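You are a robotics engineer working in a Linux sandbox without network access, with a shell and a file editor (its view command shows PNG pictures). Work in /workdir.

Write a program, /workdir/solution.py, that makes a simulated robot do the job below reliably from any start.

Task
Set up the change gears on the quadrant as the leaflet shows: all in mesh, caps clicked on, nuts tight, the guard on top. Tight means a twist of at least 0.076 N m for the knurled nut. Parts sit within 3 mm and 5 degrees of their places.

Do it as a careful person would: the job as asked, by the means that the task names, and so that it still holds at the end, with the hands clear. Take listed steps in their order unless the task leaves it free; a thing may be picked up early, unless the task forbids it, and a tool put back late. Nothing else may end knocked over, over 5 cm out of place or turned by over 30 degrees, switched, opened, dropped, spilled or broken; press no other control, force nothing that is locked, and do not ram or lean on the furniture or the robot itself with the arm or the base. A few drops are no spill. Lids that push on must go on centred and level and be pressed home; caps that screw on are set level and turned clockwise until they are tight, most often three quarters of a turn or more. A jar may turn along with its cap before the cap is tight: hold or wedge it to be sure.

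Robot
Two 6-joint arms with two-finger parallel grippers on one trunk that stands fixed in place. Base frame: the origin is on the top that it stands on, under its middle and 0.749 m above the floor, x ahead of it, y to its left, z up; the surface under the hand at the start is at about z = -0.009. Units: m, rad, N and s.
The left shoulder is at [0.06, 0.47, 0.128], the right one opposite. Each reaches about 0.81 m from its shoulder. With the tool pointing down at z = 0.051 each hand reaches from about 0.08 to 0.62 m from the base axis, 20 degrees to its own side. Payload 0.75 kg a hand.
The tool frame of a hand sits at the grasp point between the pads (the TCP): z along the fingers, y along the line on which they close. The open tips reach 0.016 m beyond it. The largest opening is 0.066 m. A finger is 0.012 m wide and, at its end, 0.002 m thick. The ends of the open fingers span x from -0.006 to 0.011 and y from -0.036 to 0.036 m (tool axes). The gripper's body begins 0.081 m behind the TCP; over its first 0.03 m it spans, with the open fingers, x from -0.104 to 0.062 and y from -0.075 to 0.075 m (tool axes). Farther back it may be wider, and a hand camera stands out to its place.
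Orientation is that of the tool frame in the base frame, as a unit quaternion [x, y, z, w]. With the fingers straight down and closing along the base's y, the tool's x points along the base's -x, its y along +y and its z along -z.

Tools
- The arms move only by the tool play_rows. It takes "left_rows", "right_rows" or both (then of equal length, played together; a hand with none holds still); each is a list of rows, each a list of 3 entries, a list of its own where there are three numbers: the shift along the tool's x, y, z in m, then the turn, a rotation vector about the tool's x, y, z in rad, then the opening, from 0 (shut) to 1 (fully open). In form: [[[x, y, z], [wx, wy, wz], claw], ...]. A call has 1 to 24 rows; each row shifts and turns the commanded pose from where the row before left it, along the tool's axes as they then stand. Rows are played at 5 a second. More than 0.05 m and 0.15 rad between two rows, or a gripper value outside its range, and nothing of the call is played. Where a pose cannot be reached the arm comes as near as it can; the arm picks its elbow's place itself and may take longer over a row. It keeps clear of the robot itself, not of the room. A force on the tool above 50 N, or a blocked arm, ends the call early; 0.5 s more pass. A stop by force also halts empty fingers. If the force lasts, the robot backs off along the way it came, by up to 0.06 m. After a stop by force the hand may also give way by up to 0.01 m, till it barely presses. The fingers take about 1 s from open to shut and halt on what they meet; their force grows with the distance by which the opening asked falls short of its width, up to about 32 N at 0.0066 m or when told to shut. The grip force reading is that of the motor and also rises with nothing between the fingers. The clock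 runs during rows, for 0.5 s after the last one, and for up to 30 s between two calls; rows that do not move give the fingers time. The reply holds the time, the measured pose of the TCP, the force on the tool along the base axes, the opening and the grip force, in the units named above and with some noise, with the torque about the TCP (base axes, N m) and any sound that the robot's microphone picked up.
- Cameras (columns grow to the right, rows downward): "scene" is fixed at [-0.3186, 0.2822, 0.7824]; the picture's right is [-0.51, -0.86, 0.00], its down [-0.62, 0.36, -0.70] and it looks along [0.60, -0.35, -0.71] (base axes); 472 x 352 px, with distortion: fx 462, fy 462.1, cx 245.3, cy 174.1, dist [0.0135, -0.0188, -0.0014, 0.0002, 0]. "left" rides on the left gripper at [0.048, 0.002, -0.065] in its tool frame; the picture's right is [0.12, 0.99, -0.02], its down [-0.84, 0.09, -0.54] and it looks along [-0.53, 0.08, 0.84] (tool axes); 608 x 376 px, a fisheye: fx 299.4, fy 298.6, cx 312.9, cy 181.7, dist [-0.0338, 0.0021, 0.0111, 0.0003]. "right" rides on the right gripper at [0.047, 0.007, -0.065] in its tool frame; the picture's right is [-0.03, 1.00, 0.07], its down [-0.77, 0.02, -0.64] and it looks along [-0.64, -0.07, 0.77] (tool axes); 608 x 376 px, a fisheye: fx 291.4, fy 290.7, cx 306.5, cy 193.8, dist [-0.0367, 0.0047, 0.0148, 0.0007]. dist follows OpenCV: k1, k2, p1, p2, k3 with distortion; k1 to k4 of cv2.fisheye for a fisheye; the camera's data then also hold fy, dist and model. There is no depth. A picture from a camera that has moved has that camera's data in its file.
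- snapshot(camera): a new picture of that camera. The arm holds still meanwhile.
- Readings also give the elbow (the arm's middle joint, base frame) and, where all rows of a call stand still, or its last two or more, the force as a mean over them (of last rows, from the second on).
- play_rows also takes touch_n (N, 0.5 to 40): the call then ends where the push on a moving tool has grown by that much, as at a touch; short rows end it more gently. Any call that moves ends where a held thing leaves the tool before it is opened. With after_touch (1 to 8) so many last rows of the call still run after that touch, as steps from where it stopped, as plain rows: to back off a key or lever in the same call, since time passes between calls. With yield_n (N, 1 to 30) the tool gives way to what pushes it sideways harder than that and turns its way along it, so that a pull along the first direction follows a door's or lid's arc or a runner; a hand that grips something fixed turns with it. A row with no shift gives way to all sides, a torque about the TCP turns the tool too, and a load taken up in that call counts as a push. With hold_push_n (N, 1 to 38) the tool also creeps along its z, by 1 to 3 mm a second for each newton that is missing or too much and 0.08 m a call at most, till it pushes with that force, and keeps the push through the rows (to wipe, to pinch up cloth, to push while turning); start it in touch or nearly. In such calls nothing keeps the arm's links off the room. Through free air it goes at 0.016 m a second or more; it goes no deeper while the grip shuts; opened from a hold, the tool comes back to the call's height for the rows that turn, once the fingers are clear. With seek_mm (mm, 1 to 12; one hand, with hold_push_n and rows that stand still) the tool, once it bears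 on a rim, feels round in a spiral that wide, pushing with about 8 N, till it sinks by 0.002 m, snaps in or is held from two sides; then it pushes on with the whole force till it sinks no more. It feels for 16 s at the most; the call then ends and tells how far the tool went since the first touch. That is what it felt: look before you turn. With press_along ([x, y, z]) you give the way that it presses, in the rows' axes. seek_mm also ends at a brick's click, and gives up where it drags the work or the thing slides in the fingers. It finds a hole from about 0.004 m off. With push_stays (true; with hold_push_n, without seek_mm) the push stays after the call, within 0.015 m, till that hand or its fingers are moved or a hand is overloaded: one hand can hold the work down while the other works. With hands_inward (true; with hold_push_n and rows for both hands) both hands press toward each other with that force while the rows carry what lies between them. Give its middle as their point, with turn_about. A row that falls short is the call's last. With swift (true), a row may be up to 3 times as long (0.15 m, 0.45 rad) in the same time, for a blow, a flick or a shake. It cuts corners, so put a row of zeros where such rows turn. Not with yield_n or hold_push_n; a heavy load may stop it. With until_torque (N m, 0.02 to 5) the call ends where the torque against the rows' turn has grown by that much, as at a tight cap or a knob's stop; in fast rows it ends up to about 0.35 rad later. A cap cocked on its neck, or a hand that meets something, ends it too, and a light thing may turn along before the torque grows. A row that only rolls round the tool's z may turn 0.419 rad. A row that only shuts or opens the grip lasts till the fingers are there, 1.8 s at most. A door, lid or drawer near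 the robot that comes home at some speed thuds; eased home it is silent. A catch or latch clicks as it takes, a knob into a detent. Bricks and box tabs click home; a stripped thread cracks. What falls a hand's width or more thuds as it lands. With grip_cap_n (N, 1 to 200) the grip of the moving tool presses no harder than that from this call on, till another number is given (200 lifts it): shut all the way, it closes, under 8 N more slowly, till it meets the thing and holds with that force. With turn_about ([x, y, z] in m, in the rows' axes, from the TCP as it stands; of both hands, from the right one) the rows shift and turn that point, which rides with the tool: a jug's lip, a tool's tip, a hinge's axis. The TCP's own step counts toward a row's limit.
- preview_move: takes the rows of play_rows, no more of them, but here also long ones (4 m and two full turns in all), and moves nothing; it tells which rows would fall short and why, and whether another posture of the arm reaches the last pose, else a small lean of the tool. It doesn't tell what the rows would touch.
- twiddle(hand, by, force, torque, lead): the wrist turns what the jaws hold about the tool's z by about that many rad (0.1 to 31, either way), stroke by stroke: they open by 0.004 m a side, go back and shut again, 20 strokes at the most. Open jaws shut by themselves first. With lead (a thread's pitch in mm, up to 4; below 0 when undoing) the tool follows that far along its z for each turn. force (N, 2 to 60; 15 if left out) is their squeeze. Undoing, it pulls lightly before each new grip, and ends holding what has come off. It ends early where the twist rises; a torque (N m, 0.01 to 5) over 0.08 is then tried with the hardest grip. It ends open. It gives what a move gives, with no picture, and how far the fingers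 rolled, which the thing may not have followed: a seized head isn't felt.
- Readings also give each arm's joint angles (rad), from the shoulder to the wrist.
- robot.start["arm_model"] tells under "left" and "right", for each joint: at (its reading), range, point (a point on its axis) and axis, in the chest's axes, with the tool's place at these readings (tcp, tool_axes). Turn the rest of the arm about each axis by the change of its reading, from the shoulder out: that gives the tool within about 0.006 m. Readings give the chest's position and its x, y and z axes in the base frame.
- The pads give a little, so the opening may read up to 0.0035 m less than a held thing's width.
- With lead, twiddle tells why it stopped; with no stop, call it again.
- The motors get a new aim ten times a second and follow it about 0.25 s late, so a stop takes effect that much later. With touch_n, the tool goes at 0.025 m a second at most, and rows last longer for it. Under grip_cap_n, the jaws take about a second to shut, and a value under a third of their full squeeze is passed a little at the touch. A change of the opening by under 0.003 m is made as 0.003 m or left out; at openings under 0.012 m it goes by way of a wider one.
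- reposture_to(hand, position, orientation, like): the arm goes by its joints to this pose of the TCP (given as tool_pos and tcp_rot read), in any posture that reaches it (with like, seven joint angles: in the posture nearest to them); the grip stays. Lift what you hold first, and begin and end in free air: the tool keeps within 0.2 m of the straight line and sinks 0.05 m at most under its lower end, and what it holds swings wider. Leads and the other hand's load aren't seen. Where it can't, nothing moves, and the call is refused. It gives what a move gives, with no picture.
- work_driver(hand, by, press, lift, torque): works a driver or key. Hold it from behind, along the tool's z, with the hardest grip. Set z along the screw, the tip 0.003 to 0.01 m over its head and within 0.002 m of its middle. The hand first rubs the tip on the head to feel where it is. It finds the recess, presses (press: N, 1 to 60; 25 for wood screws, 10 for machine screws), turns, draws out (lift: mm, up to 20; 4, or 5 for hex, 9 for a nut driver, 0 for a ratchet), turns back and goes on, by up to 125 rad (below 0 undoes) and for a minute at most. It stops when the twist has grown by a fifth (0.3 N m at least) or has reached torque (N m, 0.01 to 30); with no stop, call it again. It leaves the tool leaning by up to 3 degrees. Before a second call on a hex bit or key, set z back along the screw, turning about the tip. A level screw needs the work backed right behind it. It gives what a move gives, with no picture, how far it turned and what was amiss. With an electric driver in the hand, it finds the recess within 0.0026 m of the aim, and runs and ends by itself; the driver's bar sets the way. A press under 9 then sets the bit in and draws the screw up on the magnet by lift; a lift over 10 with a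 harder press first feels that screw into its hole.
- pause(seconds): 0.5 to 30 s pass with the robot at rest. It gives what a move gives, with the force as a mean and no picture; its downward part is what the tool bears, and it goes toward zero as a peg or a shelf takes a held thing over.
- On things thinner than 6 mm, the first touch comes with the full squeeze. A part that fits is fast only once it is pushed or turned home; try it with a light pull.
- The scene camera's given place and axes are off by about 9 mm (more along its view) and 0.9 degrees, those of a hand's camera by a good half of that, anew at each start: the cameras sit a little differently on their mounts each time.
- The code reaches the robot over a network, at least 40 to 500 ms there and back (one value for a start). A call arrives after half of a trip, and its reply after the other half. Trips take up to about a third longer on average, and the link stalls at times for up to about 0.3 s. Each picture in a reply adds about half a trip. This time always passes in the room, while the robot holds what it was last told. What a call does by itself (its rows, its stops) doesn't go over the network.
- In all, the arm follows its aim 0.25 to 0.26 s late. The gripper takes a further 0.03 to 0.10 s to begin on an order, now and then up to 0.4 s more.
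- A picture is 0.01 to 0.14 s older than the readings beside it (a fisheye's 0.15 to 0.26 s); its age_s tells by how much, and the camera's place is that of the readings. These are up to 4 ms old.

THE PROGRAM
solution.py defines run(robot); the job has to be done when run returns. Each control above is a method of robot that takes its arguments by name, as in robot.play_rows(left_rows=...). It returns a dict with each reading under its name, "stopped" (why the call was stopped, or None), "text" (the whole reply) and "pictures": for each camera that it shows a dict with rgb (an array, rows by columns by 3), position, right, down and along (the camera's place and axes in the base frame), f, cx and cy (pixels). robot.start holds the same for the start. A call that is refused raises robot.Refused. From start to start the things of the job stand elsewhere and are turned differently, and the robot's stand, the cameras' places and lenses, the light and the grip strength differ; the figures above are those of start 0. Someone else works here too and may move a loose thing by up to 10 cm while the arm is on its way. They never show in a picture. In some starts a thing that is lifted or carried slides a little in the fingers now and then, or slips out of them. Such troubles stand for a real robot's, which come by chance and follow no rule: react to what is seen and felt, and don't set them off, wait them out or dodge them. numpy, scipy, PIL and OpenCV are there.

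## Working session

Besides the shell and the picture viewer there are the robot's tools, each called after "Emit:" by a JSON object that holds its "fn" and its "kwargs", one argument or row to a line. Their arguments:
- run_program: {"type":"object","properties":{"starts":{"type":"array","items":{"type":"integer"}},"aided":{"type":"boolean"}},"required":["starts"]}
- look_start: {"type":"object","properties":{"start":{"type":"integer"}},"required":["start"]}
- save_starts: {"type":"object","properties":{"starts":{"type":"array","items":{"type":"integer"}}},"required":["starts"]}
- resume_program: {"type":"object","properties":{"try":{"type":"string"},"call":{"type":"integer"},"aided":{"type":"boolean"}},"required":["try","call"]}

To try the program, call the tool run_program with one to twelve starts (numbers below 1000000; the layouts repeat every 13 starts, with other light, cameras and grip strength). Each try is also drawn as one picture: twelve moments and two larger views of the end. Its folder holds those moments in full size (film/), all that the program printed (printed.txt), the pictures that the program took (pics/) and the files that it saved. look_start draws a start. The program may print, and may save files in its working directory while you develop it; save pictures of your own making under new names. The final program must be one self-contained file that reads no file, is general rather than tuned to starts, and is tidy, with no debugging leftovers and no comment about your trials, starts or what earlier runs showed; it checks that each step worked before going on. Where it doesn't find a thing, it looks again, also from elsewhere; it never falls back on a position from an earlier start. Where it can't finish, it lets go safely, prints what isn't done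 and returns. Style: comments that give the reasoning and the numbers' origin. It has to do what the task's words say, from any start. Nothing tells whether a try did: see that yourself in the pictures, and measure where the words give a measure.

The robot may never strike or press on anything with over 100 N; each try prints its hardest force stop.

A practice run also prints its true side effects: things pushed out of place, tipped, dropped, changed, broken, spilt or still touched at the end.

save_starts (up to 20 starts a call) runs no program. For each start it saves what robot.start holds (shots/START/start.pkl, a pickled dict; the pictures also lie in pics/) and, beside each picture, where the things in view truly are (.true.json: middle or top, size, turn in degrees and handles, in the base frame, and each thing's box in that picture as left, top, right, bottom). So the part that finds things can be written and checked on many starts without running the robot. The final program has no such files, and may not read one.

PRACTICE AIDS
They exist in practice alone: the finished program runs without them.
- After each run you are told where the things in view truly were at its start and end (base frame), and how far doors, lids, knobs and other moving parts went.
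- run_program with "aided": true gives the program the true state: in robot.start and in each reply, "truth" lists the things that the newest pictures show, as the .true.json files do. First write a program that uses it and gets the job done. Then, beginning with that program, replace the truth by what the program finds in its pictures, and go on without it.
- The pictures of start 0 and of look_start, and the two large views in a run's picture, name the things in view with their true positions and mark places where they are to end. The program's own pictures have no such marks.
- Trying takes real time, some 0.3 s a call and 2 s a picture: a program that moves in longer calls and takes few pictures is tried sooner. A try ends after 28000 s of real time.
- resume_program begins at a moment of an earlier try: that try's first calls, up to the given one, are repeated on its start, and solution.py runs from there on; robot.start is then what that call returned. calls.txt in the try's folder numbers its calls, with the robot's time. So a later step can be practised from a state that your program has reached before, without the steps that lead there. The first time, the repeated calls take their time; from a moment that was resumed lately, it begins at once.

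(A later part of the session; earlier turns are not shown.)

```bash
cd /workdir && cat src/60_finding.py src/80_workshop.py
```

```text
# ------------------------------------------------------------------------------------------------
# Finding things. Colours change with the light and the metal parts mirror the room, so things are
# known by their edges.
# ------------------------------------------------------------------------------------------------

SEEN = 0.22     # parts fit with a clarity of 0.29 to 0.8; print and bare wood with up to 0.17


def freedom(aside=5 * MM, up=0.0, tilt=0.0, yaw=0.0, size=0.0):
    """How far a fit may be expected to change a pose, and the size."""
    return np.array([aside, aside, up, tilt, tilt, yaw, size]) + 1e-7


def fit(thing, shots, spread, reaches=(4, 2, 1.5), others=()):
    """Moves a thing till its edges lie on those in the shots; gives how clearly they do."""
    start, size = thing.pose, thing.size
    for reach in reaches:
        views = [Edges(shot, thing, [shot.hand, *others], reach) for shot in shots]
        for tolerance in (reach / 2, reach / 3, reach / 3):
            # Neighbouring edge points share their errors, so they tell ten times less than it seems.
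            matrix = np.diag((spread / 10) ** -2)
            vector = matrix @ np.r_[step_between(start, thing.pose), thing.size - size]
            for edges in views:
                levers = edges.points() - thing.pose[:3, 3]
                sums = edges.sums(np.dstack([motion_of(levers), levers / thing.size]), tolerance)
                matrix, vector = matrix + sums[0], vector + sums[1]
            step = -np.linalg.solve(matrix, vector)
            thing.pose, thing.size = nudged(thing.pose, step[:6]), thing.size + step[6]
    agreement = np.concatenate([edges.agreement() for edges in views] + [np.zeros(10)])
    return agreement.mean()


def shifts(reach, axes=np.eye(3)[:2], step=0.5 * MM):
    """A grid of shifts along some axes."""
    row = np.arange(-reach, reach + step / 2, step)
    return np.array(list(itertools.product(row, repeat=len(axes)))) @ axes


def seek(thing, shots, steps, turns=(0.0,), others=()):
    """Moves a thing by that of the steps, and turns it about its axis by that of the turns, with
    which its edges show best."""
    start, scores = thing.pose, np.zeros((len(turns), len(steps)))
    for row, angle in zip(scores, turns):
        thing.pose, count = start @ turn(z=angle), 10
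        for shot in shots:
            points, normals = thing.outline(shot, [shot.hand, *others])
            if len(points):
                pixels = shot.project(points)[:, None] + steps @ shot.flow(points).transpose(0, 2, 1)
                row += np.einsum("nkd,nd->k", sample(shot.edges, pixels), doubled(normals))
                count += len(points)
        row /= count
    best_turn, best_step = np.unravel_index(scores.argmax(), scores.shape)
    thing.pose = shift(*steps[best_step]) @ start @ turn(z=turns[best_turn])
    return scores.max()


def yaw_freedom(kind):
    """Only teeth and the guard's sheet tell a fit how a part is turned."""
    return 0.05 * bool(kind.teeth or kind is GUARD)


def tooth_turns(kind):
    """Turns that cover one pitch of a wheel's teeth."""
    return np.arange(-3, 3) / 6 * 2 * np.pi / kind.teeth if kind.teeth else [0.0]


class EdgeMap:
    """The edges that many shots agree on at one height over the bench, on the cells of the map."""

    def __init__(self, shots, z, smoothing, area=MAP_AREA):
        self.low, high = to_cells(area)
        total = np.zeros((*(high - self.low), 2), np.float32)
        weights = np.full(total.shape[:2], 0.1, np.float32)
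        for shot in shots:
            if abs(shot.eye[:2] - np.clip(shot.eye[:2], *area)).max() > 1.3 * (shot.eye[2] - z):
                continue
            low, pixels, weight = ground_grid(shot, z, area)
            weight *= sample(shot.clear, pixels, cv2.INTER_NEAREST)
            edges = edge_field(sample(shot.rgb, pixels), smoothing / CELL, 3)
            (i, j), (rows, columns) = low - self.low, weight.shape
            total[i:i + rows, j:j + columns] += edges * weight[..., None]
            weights[i:i + rows, j:j + columns] += weight
        self.image = total / weights[..., None]

    def scan(self, edges, size, yaw=0.0, coarse=1):
        """How well edges fit at each place (every coarse-th cell), up to 1."""
        image = cv2.resize(self.image, None, fx=1 / coarse, fy=1 / coarse,
                           interpolation=cv2.INTER_AREA)
        cells = to_cells(apply(turn(z=yaw), edges[:, :3])[:, :2] * size / coarse)
        normals = apply(turn(z=yaw + np.pi / 2), edges[:, 3:])[:, 1::-1]
        half = abs(cells).max()
        stencil = np.zeros((2 * half + 1, 2 * half + 1, 2), np.float32)
        np.add.at(stencil, tuple(cells.T + half), doubled(normals) / len(edges))
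        return blur(sum(cv2.filter2D(image[..., k], -1, stencil[..., k],
                                     borderType=cv2.BORDER_CONSTANT) for k in (0, 1)), 0.6)

    def peaks(self, scores, count, coarse=1):
        """The places of the best scores, 16 mm apart at least, each with its score."""
        for _ in range(count):
            _, best, _, spot = cv2.minMaxLoc(scores)
            cv2.circle(scores, spot, 20 // coarse, 0, -1)
            yield best, (self.low + (np.array(spot[::-1]) + 0.5) * coarse - 0.5) * CELL


def facing(thing, shots, count):
    """The nearest shots that show a thing's top, from no flatter than 56 degrees off upright."""
    top = thing.point([0, 0, thing.shape.height])
    shown = [shot for shot in shots if sample(shot.clear, shot.project(top)[None, None]).all()
             and shot.eye[2] - top[2] > np.cos(56 * DEG) * norm(shot.eye - top)]
    return sorted(shown, key=lambda shot: norm(shot.eye - top))[:count]


ROUND = np.arange(360) * DEG


def spun(thing, spots):
    """Where spots of a thing come to lie for each degree that it turns about its axis."""
    flat = np.exp(1j * ROUND)[:, None] * (spots[:, 0] + 1j * spots[:, 1])
    return thing.point(np.dstack([flat.real, flat.imag, np.broadcast_to(spots[:, 2], flat.shape)]))


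def contrast_round(thing, shots, edges, inside, others, measure):
    """For each degree that a thing turns, the mean measure of the contrast across some edges of
    it, from their side that faces the points inside to the other. The contrast is a logarithm
    each for red, green, blue and the brightest of these."""
    points, ahead, inside = (spun(thing, spots) for spots in
                             (edges[:, :3], edges[:, :3] + 1e-5 * edges[:, 3:], inside))
    total, weights = np.zeros(360), np.full(360, 1e-3)
    for shot in shots:
        pixels = shot.project(points)
        across = (shot.project(ahead) - pixels)[..., ::-1] * [-1, 1]
        across *= np.sign(((pixels - shot.project(inside)) * across).sum(2, keepdims=True))
        across *= 1.2 / (norm(across, axis=2, keepdims=True) + 1e-12)
        light = np.log(np.float32(np.dstack([shot.rgb, shot.rgb.max(2)])) + 20)
        contrast = sample(light, pixels + across) - sample(light, pixels - across)
        weight = shot.in_lens(pixels, 2) * (0.1 / norm(shot.eye - thing.pose[:3, 3])) ** 2
        for other in {shot.hand, *others} - {thing}:
            weight *= ~other.hides(shot.eye, points.reshape(-1, 3)).reshape(weight.shape)
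        total += (weight * measure(contrast)).sum(1)
        weights += weight.sum(1)
    return total / (weights + 0.2 * weights.max())


def keyway_signs(part, shots, others):
    """A keyway shows by its three walls and by the break in the edge of the bore."""
    def strength(edges):
        return contrast_round(part, shots, edges, edges[:, :3] * [0, 0, 1], others,
                              lambda contrast: np.tanh(norm(contrast[..., :3], axis=2) / 0.5))

    signs = strength(keyway()) - 0.5 * strength(circle(BORE, WHEEL_HEIGHT, span=(-0.2, 0.2)))
    if part.shape is BLACK:
        # Black on black hardly shows, but the wheel's white number lies a quarter turn on.
        signs += strength(np.vstack([circle(diameter, WHEEL_HEIGHT, span=(-112 * DEG, -68 * DEG))
                                     for diameter in range(19, 31)]))
    return signs


def key_signs(sleeve, shots, others):
    """A sleeve's key is black: darker than what is round it."""
    edges = key_edges()
    core = edges[:, :3] * [0, 0, 1] + [(KEY_REACH - 1.2) * MM, 0, 0]
    barrel = Thing(Shape([Ring(0, BARREL + 0.3, 0, SLEEVE_HEIGHT)], [edges]), sleeve.pose, sleeve.size)
    return contrast_round(sleeve, shots, edges, core, [barrel, *others],
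                          lambda contrast: np.tanh(contrast[..., 3] / 0.3))


def sheet_signs(guard, shots, others):
    """The guard's sheet is clear, but it tints what lies under it yellow."""
    return contrast_round(guard, shots, SHEET, SHEET[:, :3] * [0, 0, 1], others,
                          lambda contrast: np.tanh((contrast[..., 2] - contrast[..., 1]) / 0.05))


def find_turn(part, shots, others=(), doubt=np.inf):
    """Turns a part's model till its key, keyway or sheet is where the shots show it; doubt is how
    far off it may be. Gives by how much that direction stands out from all others."""
    if part.shape in (CAP, NUT):
        return np.inf
    signs = {SLEEVE: key_signs, GUARD: sheet_signs}.get(part.shape, keyway_signs)(part, shots, others)
    signs -= 0.1 * np.minimum(1, (wrap(ROUND) / doubt) ** 2)
    if part.shape is GUARD:
        signs[90:270] = signs.min()     # its two ends are alike
    signs = gaussian_filter1d(signs, 0.7 if part.shape is GUARD else 2, mode="wrap")
    best = signs.argmax()
    pitch = 2 * np.pi / (part.shape.teeth or 360)
    part.pose = part.pose @ turn(z=round(ROUND[best] / pitch) * pitch)
    return signs[best] - np.roll(signs, -best)[30:-30].max()


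def find_quadrant(shots):
    edges = EdgeMap(shots, RIM[0, 2], 1.3 * MM)
    (_, place), yaw, size = max(
        ((next(edges.peaks(edges.scan(RIM, size, yaw, 4), 1, 4)), yaw, size)
         for yaw in np.arange(-60, 61, 3) * DEG for size in (0.95, 1.0, 1.05)),
        key=lambda found: found[0][0])
    quadrant = Thing(QUADRANT, shift(*place) @ turn(z=yaw), size)
    near = sorted(shots, key=lambda shot: norm(shot.eye[:2] - place))[:16]
    if fit(quadrant, near, freedom(yaw=0.1, size=0.03), (10, 6, 3, 2, 1.5)) < 0.5:
        raise Trouble("the quadrant isn't to be seen")
    return quadrant


def find_leaflet(shots):
    """Points all over the leaflet, which leans on a stand behind the work. The shots show only
    its lower part, so a plane is fitted to features that pairs of them share there."""
    ahead = np.array([0.6, 0.0, 0.05])
    shots = [shot for shot in shots if shot.eye[0] > 0.2 and shot.in_lens(shot.project(ahead))]
    features = [(shot, *cv2.SIFT_create(800).detectAndCompute(shot.rgb, shot.clear)) for shot in shots]
    points = []
    for (one, spots, looks), (other, other_spots, other_looks) in itertools.combinations(features, 2):
        for best, second in cv2.BFMatcher().knnMatch(looks, other_looks, k=2):
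            if best.distance < 0.7 * second.distance:
                ray = one.rays(np.array(spots[best.queryIdx].pt))
                other_ray = other.rays(np.array(other_spots[best.trainIdx].pt))
                across = np.cross(ray, other_ray)
                if norm(across) > 0.2:
                    depth, _, gap = np.linalg.solve(np.c_[ray, other_ray, across], other.eye - one.eye)
                    points += [one.eye + depth * ray] * int(abs(gap) < 1.5 * MM)
    points = np.array([p for p in points if 0.45 < p[0] < 0.8 and p[2] > 0.03])
    for tolerance in (0.03, 0.01, 0.003):
        if len(points) < 50:
            raise Trouble("the leaflet isn't to be seen")
        terms = np.c_[points[:, 1:], np.ones(len(points))]
        plane = np.linalg.lstsq(terms, points[:, 0], rcond=None)[0]
        points = points[abs(terms @ plane - points[:, 0]) < tolerance]
    right, left = np.percentile(points[:, 1], (1, 99)) + [-0.04, 0.04]
    return np.array([(plane @ (y, z, 1), y, z) for y in np.linspace(right, left, 20)
                     for z in np.arange(0, 0.32, 0.02)])


def overlap(one, other):
    return norm(one.pose[:2, 3] - other.pose[:2, 3]) < 0.8 * (one.shape.radius + other.shape.radius)


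def find_parts(shots, stock, size, odds, area=MAP_AREA):
    """The parts of a stock that stand on the bench within an area. Each kind's top face proposes
    places, its whole shape is fitted there, and the best fits count. odds tells, from 0 to 1,
    whether a part can stand there."""
    edge_maps, found = {}, []
    for kind, count in stock.items():
        z = kind.face[0][0, 2]
        if z not in edge_maps:
            # At the wheels' height the teeth are blurred away.
            smoothing = 1.3 * MM if z == WHEEL_HEIGHT * MM else 0.7 * MM
            edge_maps[z] = EdgeMap(shots, z * size, smoothing, area)
        scores = np.min([edge_maps[z].scan(edges, size) for edges in kind.face], 0)
        for score, place in edge_maps[z].peaks(scores, count + 14):
            part = Thing(kind, shift(*place), size)
            near = facing(part, shots, 5)
            if score > 0.15 and near and odds(part):
                seek(part, near, shifts((3 if kind.teeth else 1) * MM), tooth_turns(kind))
                if kind is GUARD:
                    part.pose = shift(*place)
                    find_turn(part, near)
                clarity = fit(part, near, freedom(yaw=yaw_freedom(kind)), (1.5, 1.5))
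                found.append((clarity * odds(part), part))
    parts = []
    for clarity, part in sorted(found, key=lambda pair: -pair[0]):
        if (clarity > SEEN and sum(other.shape is part.shape for other in parts) < stock[part.shape]
                and not any(overlap(part, other) for other in parts)):
            find_turn(part, facing(part, shots, 6))
            parts.append(part)
            part.clarity = clarity #DEV
    return parts


# ------------------------------------------------------------------------------------------------
# What stands where, and how the hands get about among it
# ------------------------------------------------------------------------------------------------

# Where the right hand looks from (x and y in cm) and which way (degrees); the left mirrors it.
# Together they see nearly all of the bench within reach from two sides or more.
SURVEY = [(44, -40, 30), (44, -48, 60), (36, -60, 90), (36, -48, 90), (36, -36, 90), (36, -32, 120),
          (28, -12, 150), (8, -16, 180), (0, -20, 210), (12, -28, 90), (16, -12, 90), (40, -12, 60),
          (30, -4, 90), (38, -8, 30), (40, -18, 10), (27, -6, -10), (16, -16, 30), (4, -16, -30),
          (22, -33, -50), (36, -50, -120), (32, -56, -120), (36, -52, -60)]
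SURVEY_HEIGHTS = 0.15, 0.185
# The robot's own post and its foot, the arms' feet and the plates under these, as columns.
OWN_COLUMNS = ([(0, 0, 0.035, 1), (0, 0, 0.058, 0.09)] + [(0.06, y, 0.085, 0.2) for y in (-0.47, 0.47)]
               + [(x, sense * y, 0.014, 0.015) for x in np.linspace(-0.1, 0.148, 17)
                  for y in np.linspace(0.372, 0.572, 14) for sense in (1, -1)])


def upright_hand(x, y, z, yaw):
    return shift(x, y, z) @ turn(z=yaw) @ DOWN


def rest_pose(side):
    return upright_hand(0.35, -0.53 * SIDE[side], 0.18, -0.2 * SIDE[side])


def hub_pose(side):
    """A pose in the open, where the hand can roll right round."""
    return upright_hand(0.27, -0.24 * SIDE[side], 0.15, 0.0)


def hand_balls(arm, gap):
    """Balls that fill the hand, as rows of their middle in the tool frame and their radius. The
    fingers are given by points on their faces, which taper as in FINGER_OUTLINE."""
    finger = [(x, out, 16 - up, 0) for up in (0, 3, 6, 10, 14, 18, 23, 28, 34, 40, 47, 54, 62)
              for x in np.linspace(-1.2 - 0.36 * up, 10 + 0.2 * up, 5) for out in (0, 2 + 0.44 * up)]
    balls = [(x, sense * (gap / 2 / MM + out), z, radius)
             for x, out, z, radius in finger for sense in (1, -1)]
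    balls += [(x, y, -101, 20) for x in (-88, -55, -20, 12, 45) for y in (-58, -20, 20, 58)]
    return np.vstack([np.array(balls) * MM, [*arm.calibration.mount[:3, 3], 24 * MM]])


def gaps_between(pose, balls, columns):
    """The sideways and the upward gap from each nearby column (x, y, radius, top) to each ball."""
    middles = apply(pose, balls[:, :3])
    columns = columns[norm(columns[:, :2] - pose[:2, 3], axis=1) - columns[:, 2] < 0.2]
    return (norm(middles[:, None, :2] - columns[:, :2], axis=2) - columns[:, 2] - balls[:, 3:],
            middles[:, 2:] - columns[:, 3] - balls[:, 3:])


def columns_of(thing):
    """Upright columns that enclose a thing, as rows of x, y, radius and top."""
    rings = [(*ring.middle, ring.levels[1], ring.outer) for ring in thing.shape.solids
             if isinstance(ring, Ring)]
    if thing.shape is QUADRANT:
        rings += [np.array([x, y, PLATE_TOP + 5 * (abs(x) > 30 and abs(y) > 110), 14]) * MM
                  for x in np.linspace(-38, 38, 5) for y in np.linspace(-114, 114, 17)]
    elif thing.shape is GUARD:
        rings += [np.array([x, y, 3, 13]) * MM for x in (-24, 0, 24) for y in np.linspace(-109, 109, 15)]
    elif tilt_of(thing.pose) > 10 * DEG:
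        rings = [(*point, 3 * MM) for point in thing.shape.rough.edges[:, :3]]
    elif thing.shape.teeth:
        rings = [(0, 0, thing.shape.height, thing.shape.radius)]
    rings = np.array(rings)
    tops = thing.point(rings[:, :3])
    return np.c_[tops[:, :2], rings[:, 3] * thing.size, tops[:, 2]]


class Workshop:
    """The two arms and what is known of the bench."""

    def __init__(self, robot):
        self.arms = [Arm(robot, side) for side in SIDE]
        self.busy = None                    # the arm that is away from its rest
        self.loose, self.fitted = [], []
        self.grain = self.quadrant = self.fixtures = None
        self.tours = 0

    @property
    def size(self):
        return self.quadrant.size

    def tour(self, shoot):
        """Takes pictures all over the bench, from well above all that stands on it. The next tour
        takes each from the other height."""
        for arm in self.arms:
            arm.set_fingers(FULL_GAP)
            arm.fly(rest_pose(arm.side))
        shots, self.tours = [], self.tours + 1
        for arm in self.arms:
            sense = SIDE[arm.side]
            for count, (x, y, yaw) in enumerate(SURVEY, self.tours):
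                z = SURVEY_HEIGHTS[count % 2]
                pose = upright_hand(x / 100, sense * y / 100, z, sense * yaw * DEG)
                if arm.has_room([pose]):
                    arm.fly(pose)
                    shots.append(shoot(arm))
            arm.fly(rest_pose(arm.side))
        return shots

    def survey(self):
        """Calibrates the arms, maps the bench and finds what stands on it."""
        for _ in range(3):
            try:
                shots = self.tour(Arm.shoot)
                self.shots = shots #DEV
                self.grain = map_bench(shots, FULL_GAP)
                self.quadrant = find_quadrant(shots)
                leaflet = [(x + 0.02, y, 0.02, z + 0.01) for x, y, z in find_leaflet(shots)]
            except Trouble as trouble:
                print(f"survey: {trouble}")
                continue
            self.fixtures = np.vstack([OWN_COLUMNS, columns_of(self.quadrant), leaflet])
            self.loose = find_parts(shots, STOCK, self.size, self.odds)
            return
        raise Trouble("three surveys failed")

    def odds(self, part):
        """Parts stand clear of the fixtures and of each other, with bare wood round them."""
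        place = part.pose[:2, 3]
        ring = place + circle(2 * part.shape.radius / MM + 44, 0, spacing=4)[:, :2]
        wood = sample(self.grain.weight, (to_cells(ring) - self.grain.low)[None, :, ::-1]) > 0
        free = np.all(norm(self.fixtures[:, :2] - place, axis=1) > self.fixtures[:, 2])
        alone = not any(overlap(part, other) for other in self.loose)
        return free * alone * min(1, 0.4 + wood.mean())

    def look(self, arm):
        """A new picture from a hand, which also corrects where the hand is held to be."""
        shot, held = arm.shoot(), [arm.load] if arm.load else []
        if arm.load:
            arm.load.pose = shot.hand.pose @ arm.grip
        shot.clear = shot.mask_without([shot.hand, self.quadrant, *held])
        shot.locate(self.grain, self.quadrant, [*self.fitted, *held])
        shot.clear = shot.mask_without([shot.hand])
        arm.play = shot.play
        if arm.load:
            arm.load.pose = shot.hand.pose @ arm.grip
        return shot

    def columns(self, but=None):
        return np.vstack([self.fixtures] + [columns_of(part) for part in self.loose + self.fitted
                                            if part is not but])

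    def route(self, arm, start, end):
        """The stations of a way up, across and down that clears everything by 15 mm."""
        balls = hand_balls(arm, max(arm.gap, arm.opening))
        if arm.load:
            load = columns_of(Thing(arm.load.shape, np.eye(4), self.size))
            balls = np.vstack([balls, np.c_[apply(arm.grip, load[:, :3]), load[:, 2]]])
        level = [shift(z=max(start[2, 3], end[2, 3]) - pose[2, 3]) @ pose for pose in (start, end)]
        # Someone may have moved a part into the way; the tallest is 28 mm.
        columns = np.vstack([self.columns(arm.load), [*start[:2, 3], 2.0, 22 * MM]])
        rise = 0.0
        for q in arm.way(*map(arm.joints, level), np.linspace(0, 1, 50)):
            aside, up = gaps_between(arm.calibration.hand(q, arm.play), balls, columns)
            # Tall things are passed by closely if need be; low ones are given a wide berth.
            rise = max(rise, 15 * MM - up[aside < np.where(up < -0.1, 0, 12 * MM)].min(initial=1))
        first, second = (shift(z=rise) @ pose for pose in level)
        return ([first] * int(first[2, 3] > start[2, 3] + 3 * MM) + [second]
                + [end] * int(second[2, 3] > end[2, 3] + 0.1 * MM))

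    def travel(self, arm, pose):
        """Brings a hand to a pose in free air, once the other is out of the way."""
        if self.busy is not arm:
            self.park()
        self.busy = arm
        stations = self.route(arm, arm.pose, pose)
        if max(station[2, 3] for station in stations) > 0.22 or not arm.has_room(stations):
            hub = arm.joints(hub_pose(arm.side))[:5]
            before, after = (arm.calibration.hand(np.r_[hub, q[5]], arm.play)
                             for q in (arm.q, arm.joints(pose)))
            stations = [shift(z=min(0, 0.22 - station[2, 3])) @ station for station in
                        self.route(arm, arm.pose, before) + [after] + self.route(arm, after, pose)]
        for station in stations:
            arm.fly(station)

    def park(self):
        if self.busy:
            self.travel(self.busy, rest_pose(self.busy.side))
        self.busy = None
```

```bash
cd /workdir && cat src/85_plans.py src/90_handling.py
```

```text
# ------------------------------------------------------------------------------------------------
# Choosing a hand and a grip
# ------------------------------------------------------------------------------------------------

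FINGER_ROOM = 4 * MM                        # between a part and each open finger
LEANS = np.array([0, 12, -12, 24, -24]) * DEG
HEADROOM = 0.12                             # the hand must be able to rise to this height
RELAY_COST = 4                              # costs count in units of a hand that leans 12 degrees

# hand is the hand's pose in the part's frame, and seat the pose in which the part is to be left.
Plan = collections.namedtuple("Plan", "cost arm hand seat")


def opening_for(part):
    return min(FULL_GAP, part.shape.width * part.size + 2 * FINGER_ROOM)


def hands_round(part, lean):
    """Poses of a hand that holds a part, all round it. On a wheel each pad faces a gap, so that
    it bears on two teeth; a nut is held on the wrist's axis, about which it will be turned."""
    kind = part.shape
    count = kind.teeth or 36
    # A leaning fingertip's corner dips by half the tip's width.
    hand = (shift(z=kind.waist * part.size + 4 * MM * abs(lean)) @ DOWN @ turn(y=lean)
            @ shift(x=0 if kind is NUT else -PAD_X, z=kind.bite - TIP_Z))
    return [turn(z=(k + 0.5) * 2 * np.pi / count - np.pi / 2) @ hand for k in range(count)]


def stance_cost(arm, pose, balls, columns):
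    """How awkward a pose is for a hand, by its room and by how stretched or rolled the arm is."""
    if not (arm.reaches(pose) and arm.reaches(raised(pose, max(0, HEADROOM - pose[2, 3])))):
        return np.inf
    q = arm.joints(pose)
    room = np.maximum(*gaps_between(pose, balls, columns)).min(initial=1) / MM
    return (0.2 * max(0, 8 - room) + 2 * max(0, 2.5 - room) + 8 * max(0, 1.1 - q[2])
            + 0.2 * q[5] ** 2)


def plans_for(arms, columns, part, seat, ways, leans=LEANS):
    """All ways to take a part to a seat in one go, the best first. The part may end there turned
    by any multiple of a whole turn divided by ways; with 0, by any angle."""
    plans = []
    for arm, lean in itertools.product(arms, leans):
        hands, balls = hands_round(part, lean), hand_balls(arm, opening_for(part))
        take, put = (np.array([stance_cost(arm, pose @ hand, balls, columns) for hand in hands])
                     for pose in (part.pose, seat))
        count = len(hands)
        for i, hand in enumerate(hands):
            j = min(range(i, i + count, count // (ways or count)), key=lambda j: put[j % count])
            cost = take[i] + put[j % count] + (lean / LEANS[1]) ** 2
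            if part.shape is SLEEVE:
                # The key had better not meet a pad, and it is best seen on the camera's side.
                cost += 6 if abs(hand[0, 1]) > 0.6 else (hand[0, 0] < 0) + abs(hand[0, 1])
            if part.shape is GUARD:
                # Pads that close along the sheet keep its ends level, and the camera sees both.
                cost += abs(hand[0, 1])
            if cost < np.inf:
                plans.append(Plan(cost, arm, hand, seat @ turn(z=(j - i) * 2 * np.pi / count)))
    return sorted(plans, key=lambda plan: plan.cost)


def leaning_hand(point, heading, lean):
    """The pose of a hand whose pads close level, with their tips 3 mm beyond a point."""
    return upright_hand(*point, heading) @ turn(y=lean) @ shift(x=-PAD_X, z=3 * MM - TIP_Z)


def righting_plans(arm, columns, part, places):
    """Ways to take a fallen part to the roomiest of some places and to turn it toward upright. The
    hand can lean 40 degrees either way, so a part that is upside down only gets onto its side."""
    def cost_of(pose):
        return 2 * stance_cost(arm, pose, balls, columns) + ((np.pi - tilt_of(pose)) / 0.35) ** 2

    def clears_bench(pose):
        return np.all(apply(pose, balls[:, :3])[:, 2] > 1.45 * balls[:, 3])

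    balls, leans, plans = hand_balls(arm, opening_for(part)), np.arange(-50, 51, 5) * DEG, []
    spot = min(itertools.product(np.c_[places, np.full(len(places), 7 * MM)], ROUND[::30]),
               key=lambda spot: sum(cost_of(leaning_hand(*spot, lean)) for lean in (-0.7, 0.7)))
    puts = [(cost_of(pose), pose) for pose in (leaning_hand(*spot, lean) for lean in leans)]
    waist = part.point([0, 0, part.shape.waist])
    waist[2] = max(waist[2], heights_of(part).min() + 7 * MM)
    for heading, lean in itertools.product(bearing(part.pose[:, 2]) + ROUND[::30], leans[::2]):
        pose = leaning_hand(waist, heading, lean)
        hand = inv(part.pose) @ pose
        if abs(hand[2, 1]) > 0.1 or not clears_bench(pose):
            continue
        # Where the part lies against something, a finger may have to wedge it off.
        take, aside = min((cost_of(pose @ shift(y=y * MM)) + abs(y), y * MM) for y in range(-6, 7, 3))
        for put, there in puts:
            left = Thing(part.shape, there @ inv(hand), part.size)
            seat = raised(left.pose, -heights_of(left).min())
            # The camera sees better where it is on the upper side.
            cost = take + put + tilt_of(seat) / (3 * DEG) + 2 * (lean < -0.2)
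            if cost < np.inf and clears_bench(seat @ hand):
                plans.append(Plan(cost, arm, hand @ shift(y=aside), seat))
    return plans


# ------------------------------------------------------------------------------------------------
# Finding a part again, taking it, keeping track of it in the hand, and letting it go
# ------------------------------------------------------------------------------------------------

VIEW_HEIGHT = 40 * MM   # over the pose of a grip: the part then shows whole beyond the fingertips
TOUCH = 3.5             # N; as the hand comes down freely, the force reads within 1.5 N
CLEAR_TURN = 0.18       # a key that faces the camera stands out by 0.25 or more, a glint by 0.1


class Handler(Workshop):
    """Handles loose parts."""

    def __init__(self, robot):
        super().__init__(robot)
        self.last_seen = {}     # for each kind, where to look for one that is missing
        self.first_grip = None  # how the load sat in the hand when it was taken
        self.put_back = None    # a pose of the hand in which it can set its load down
        self.failures = 0       # of the step in hand
        self.jams = 0           # how many of these were a part that wouldn't go down

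    def others(self):
        return [self.quadrant, *self.loose, *self.fitted]

    def first_with_room(self, plans, part):
        """The first plan by which the hand gets to the part without meeting the robot's body, if
        possible with a margin toward the nearest piece of that."""
        for margin, some in zip((8 * MM, 0), itertools.tee(plans)):
            refused = set()
            for plan in itertools.takewhile(lambda _: len(refused) < 30, some):
                arm, pose = plan.arm, part.pose @ plan.hand
                if (arm, pose.tobytes()) in refused:
                    continue
                if arm is not self.busy:
                    self.park()
                inward = min(-pose[:2, 3], shoulder(arm.side)[:2] - pose[:2, 3], key=norm)
                nearer = shift(*inward * margin / norm(inward)) @ pose
                if arm.has_room([hub_pose(arm.side), raised(nearer, 2 * VIEW_HEIGHT), nearer]):
                    return plan
                refused.add((arm, pose.tobytes()))
        raise Trouble(f"no hand can get at the {part.shape.name}")

    def hover(self, part, side=None):
        """Brings a hand over a part, with its camera to that side (a bearing) if one is given."""
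        columns, plans = self.columns(part), []
        for arm, lean in itertools.product(self.arms, LEANS):
            balls = hand_balls(arm, FULL_GAP)
            for hand in hands_round(part, lean):
                pose = raised(part.pose @ hand, VIEW_HEIGHT)
                cost = stance_cost(arm, pose, balls, columns) + (lean / LEANS[1]) ** 2
                cost += 0 if side is None else 4 * wrap(yaw_of(pose) - side) ** 2
                plans.append(Plan(cost + 0.7 * (arm is not self.busy), arm, inv(part.pose) @ pose, None))
        plans = sorted((plan for plan in plans if plan.cost < np.inf), key=lambda plan: plan.cost)
        plan = self.first_with_room(plans, part)
        plan.arm.opening = FULL_GAP
        self.travel(plan.arm, part.pose @ plan.hand)
        return plan.arm

    def forget(self, part):
        self.last_seen[part.shape] = part.pose[:2, 3]
        if part in self.loose:
            self.loose.remove(part)

    def examine(self, arm, part):
        """Looks closely at a loose part and corrects its pose."""
        shot, kind = self.look(arm), part.shape
        # A fallen part's height is unsure too.
        across = np.eye(3)[:2] if stands(part) else shot.pose[:3, :2].T
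        seek(part, [shot], shifts(2 * MM, across), tooth_turns(kind), self.others())
        spread = freedom(up=0 if stands(part) else 5 * MM, yaw=yaw_freedom(kind))
        clarity = fit(part, [shot], spread, others=self.others())
        record(shot,'ex',part); say('examine',part.shape.name,clarity) #DEV
        if clarity < SEEN:
            self.forget(part)
            raise Trouble(f"the {kind.name} is not where it was")
        return shot

    def refit(self, part, shot):
        """Corrects the teeth and the place of a part, which has some play on its stud."""
        seek(part, [shot], shifts(0), tooth_turns(part.shape), self.others())
        fit(part, [shot], freedom(0.3 * MM, yaw=yaw_freedom(part.shape)), (2, 1.5), self.others())

    def find_key(self, part, doubt=np.inf):
        """Looks at a part from more and more sides till it is clear how it is turned. One side
        will do only where it bears out what was thought, and nothing has gone wrong yet."""
        first, shots = yaw_of(part.pose), []
        # On the black wheel, the number beside the keyway has to be seen as well.
        sides = first + (np.array([0, 120, 240, 60, 180, 300]) - 60 * (part.shape is BLACK)) * DEG
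        for side in sides:
            shots.append(self.look(self.hover(part, side)))
            part.pose = part.pose @ turn(z=first - yaw_of(part.pose))
            self.refit(part, shots[-1])
            margin = find_turn(part, shots, self.others(), np.inf if self.jams else doubt)
            record(shots[-1],'key',part); say('key',margin,wrap(yaw_of(part.pose)-first)/DEG) #DEV
            expected = abs(wrap(yaw_of(part.pose) - first)) < 30 * DEG and not self.jams
            if margin > CLEAR_TURN and (expected or len(shots) > 1 + max(1, self.jams)):
                break

    def parts_of(self, kind):
        return [part for part in self.loose if part.shape is kind]

    def open_places(self, part, step):
        """A grid of the places where a part can be set down."""
        columns = self.columns(part)
        grid = np.mgrid[0.1:0.42:step, -0.35:0.35:step].reshape(2, -1).T
        # Tall things need the room of the whole hand, low ones that of the fingers.
        needed = columns[:, 2] + np.where(columns[:, 3] > 0.1, 0.09, part.shape.radius + 0.022)
        return grid[(norm(grid[:, None] - columns[:, :2], axis=2) > needed).all(1)]

    def free_spots(self, part):
        """Places to grip a part anew: where both arms reach best, and before each of them."""
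        grid = self.open_places(part, 0.01)
        costs = [np.max([norm(grid - shoulder(side)[:2], axis=1) for side in SIDE], 0)]
        costs += [norm(grid - [0.25, y], axis=1) for y in (0.1, -0.1, 0.25, -0.25)]
        return [shift(*grid[cost.argmin()]) for cost in costs]

    def plans(self, part, seat, ways):
        """Plans to take a part to its seat, or else to a place where it can be gripped anew."""
        columns, leans = self.columns(part), LEANS[:1 if part.shape is NUT else None]
        direct = plans_for(self.arms, columns, part, seat, ways, leans)
        yield from (plan for plan in direct if plan.cost <= RELAY_COST + 1)
        rest = [plan for plan in direct if plan.cost > RELAY_COST + 1]
        for spot in [] if part.shape is GUARD else self.free_spots(part):
            onward = plans_for(self.arms, columns, Thing(part.shape, spot, part.size), seat, 0, leans)
            if onward and norm(spot[:2, 3] - part.pose[:2, 3]) > 0.02:
                rest += [plan._replace(cost=plan.cost + RELAY_COST + onward[0].cost)
                         for plan in plans_for(self.arms, columns, part, spot, 0)]
        yield from sorted(rest, key=lambda plan: plan.cost)

    def approach(self, part, seat, ways):
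        """Brings a hand over a part, and plans again if it turns out to lie otherwise."""
        for tries in range(3):
            plan = self.first_with_room(self.plans(part, seat, ways), part)
            say('PLAN',part.shape.name,plan.arm.side,plan.cost,'lean',180-tilt_of(plan.hand)/DEG,part.pose[:2,3],plan.seat[:3,3]) #DEV
            plan.arm.opening, planned = FULL_GAP, yaw_of(part.pose)
            self.travel(plan.arm, raised(part.pose @ plan.hand, VIEW_HEIGHT))
            shot, seen = self.examine(plan.arm, part), copy.copy(part)
            margin = find_turn(seen, [shot], self.others())
            say('turn',margin,wrap(yaw_of(seen.pose)-planned)/DEG) #DEV
            agrees = margin > CLEAR_TURN and abs(wrap(yaw_of(seen.pose) - planned)) < 30 * DEG
            if not tries and margin < np.inf and (self.jams or not agrees):
                self.find_key(part)
                continue
            if agrees:
                part.pose = seen.pose
            if abs(wrap(yaw_of(part.pose) - planned)) < 10 * DEG:
                return plan
        raise Trouble(f"it stays unclear how the {part.shape.name} is turned")

    def take(self, part, plan):
        """Grips a part and lifts it."""
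        def over(height):
            return shift(*height * upward) @ part.pose @ plan.hand

        arm, kind, pose = plan.arm, part.shape, part.pose @ plan.hand
        upward = UP[0] - pose[:3, 1] * pose[2, 1]       # along the pads
        clear = heights_of(part).max() - apply(pose, [PAD_X, 0, TIP_Z])[2] + 5 * MM
        arm.opening = opening_for(part)
        arm.fly(over(clear + 8 * MM), GENTLE)
        self.examine(arm, part)
        arm.settle(over(clear), 2 * MM, 3 * MM)
        for height in (4 * MM, 0.0):
            arm.lower(over(height), touch_n=12)
            arm.learn(over(height))
        self.examine(arm, part)
        grip = inv(arm.pose) @ part.pose
        arm.set_fingers(0.0)
        say('shut',kind.width*part.size*1000,arm.gap*1000) #DEV
        if not holds(arm, part):
            self.forget(part)
            raise Trouble(f"the fingers shut to {arm.gap / MM:.0f} mm, which is no {kind.name}")
        # The pads have centred the part between them.
        arm.load, arm.grip = part, shift(y=-grip[1, 3]) @ grip
        self.first_grip, self.put_back = arm.grip, arm.pose
        self.loose.remove(part)
        arm.fly(shift(*self.way_out(part) * stands(part), VIEW_HEIGHT) @ arm.pose, GENTLE)

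    def way_out(self, part):
        """The sideways shift with which a part is lifted so that it rubs on no neighbour."""
        columns = self.columns()
        away = part.pose[:2, 3] - columns[:, :2]
        near = norm(away, axis=1) < columns[:, 2] + part.shape.radius + 8 * MM
        return away[near].sum(0) * 12 * MM / (norm(away[near], axis=1).sum() + 1e-9)

    def check_grip(self, arm, pushed=False):
        """Looks how the part sits in the hand. It may have slid down between the pads; and if it
        has pushed on something, it may have slid any way, or pivoted."""
        part, kind = arm.load, arm.load.shape
        if not holds(arm, part):
            raise Trouble(f"the {kind.name} has slipped")
        shot = self.look(arm)
        pads, before = arm.pose @ shift(PAD_X, 0, TIP_Z - kind.bite), part.pose
        seek(part, [shot], shifts(5 * MM, UP) - 3 * MM * UP, others=self.fitted)
        spread = freedom(1 * MM, 3 * MM, 0.02, yaw_freedom(kind))
        fits = [(fit(part, [shot], spread, others=self.fitted), part.pose)]
        for pivot in np.arange(-20, 21, 4) * DEG:
            part.pose = pads @ turn(y=pivot) @ inv(pads) @ before
            seek(part, [shot], shifts(7 * MM, pads[:3, [0, 2]].T), tooth_turns(kind), self.fitted)
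            # That has to explain the picture clearly better.
            clarity = fit(part, [shot], 2 * spread, (2, 1.5), self.fitted)
            fits.append((clarity * (0.85 if pushed else 0.72), part.pose))
        clarity, part.pose = max(fits, key=lambda pair: pair[0])
        record(shot,'held',part); say('held',fits[0][0],clarity,step_between(arm.grip,inv(arm.pose)@part.pose)*1000) #DEV
        if clarity < 0.18:
            raise Trouble(f"it is unclear how the {kind.name} sits in the hand")
        arm.grip = inv(arm.pose) @ part.pose
        if tilt_of(inv(self.first_grip) @ arm.grip) > 15 * DEG:
            raise Trouble(f"the {kind.name} has swivelled in the fingers")

    def let_go(self, arm):
        """Takes the push off the part, frees it and lifts the hand off it."""
        arm.move(arm.pose, SLOW)
        arm.set_fingers(opening_for(arm.load))
        arm.load = None
        arm.fly(raised(arm.pose, VIEW_HEIGHT), GENTLE)

    def put_down(self, arm, hand):
        """Sets the part on the bench by feel, with the hand at about this pose."""
        part = arm.load
        self.travel(arm, raised(hand, 20 * MM))
        with contextlib.suppress(Trouble):
            self.check_grip(arm)
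        arm.settle(raised(hand, 11 * MM), tries=1)
        unloaded = arm.push
        for height in np.arange(8, -13, -2) * MM:
            arm.lower(raised(hand, height))
            if arm.push - unloaded > TOUCH:
                break
        rested = arm.pose @ arm.grip
        say('rested',height*1000,rested[2,3]*1000,tilt_of(rested)/DEG) #DEV
        self.let_go(arm)
        part.pose = levelled(rested) if tilt_of(rested) < 30 * DEG else rested
        self.loose.append(part)

    def fetch(self, kind, seat, ways):
        """Takes a part in a grip that suits its seat. Gives the plan for that."""
        part = min(self.parts_of(kind), key=lambda part: norm(part.pose[:2, 3] - seat[:2, 3]))
        for _ in range(4):
            plan = self.approach(part, seat, ways)
            self.take(part, plan)
            self.check_grip(plan.arm)
            if np.allclose(plan.seat[:3, 3], seat[:3, 3]):
                return plan
            self.put_down(plan.arm, plan.seat @ plan.hand)
        raise Trouble(f"no grip suits the {kind.name}")

    def recover(self):
        """After a step that failed: lifts the hand clear, and puts back what it still holds."""
        arm = self.busy
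        for _ in range(3 if arm else 0):
            with contextlib.suppress(Trouble):
                if arm.load and not holds(arm, arm.load):
                    arm.load.pose = arm.pose @ arm.grip
                    self.forget(arm.load)
                    arm.load = None
                if not arm.load and arm.opening == 0:
                    arm.set_fingers(min(FULL_GAP, arm.gap + 2 * FINGER_ROOM))
                arm.fly(raised(arm.pose, max(0.0, 0.09 - arm.pose[2, 3])), GENTLE)
                if arm.load:
                    self.put_down(arm, self.put_back)
                return


def holds(arm, part):
    """Whether the fingers' gap is that part's width; the pads give by about a millimetre."""
    return abs(arm.gap + 1.1 * MM - part.shape.width * part.size) < 3 * MM
```

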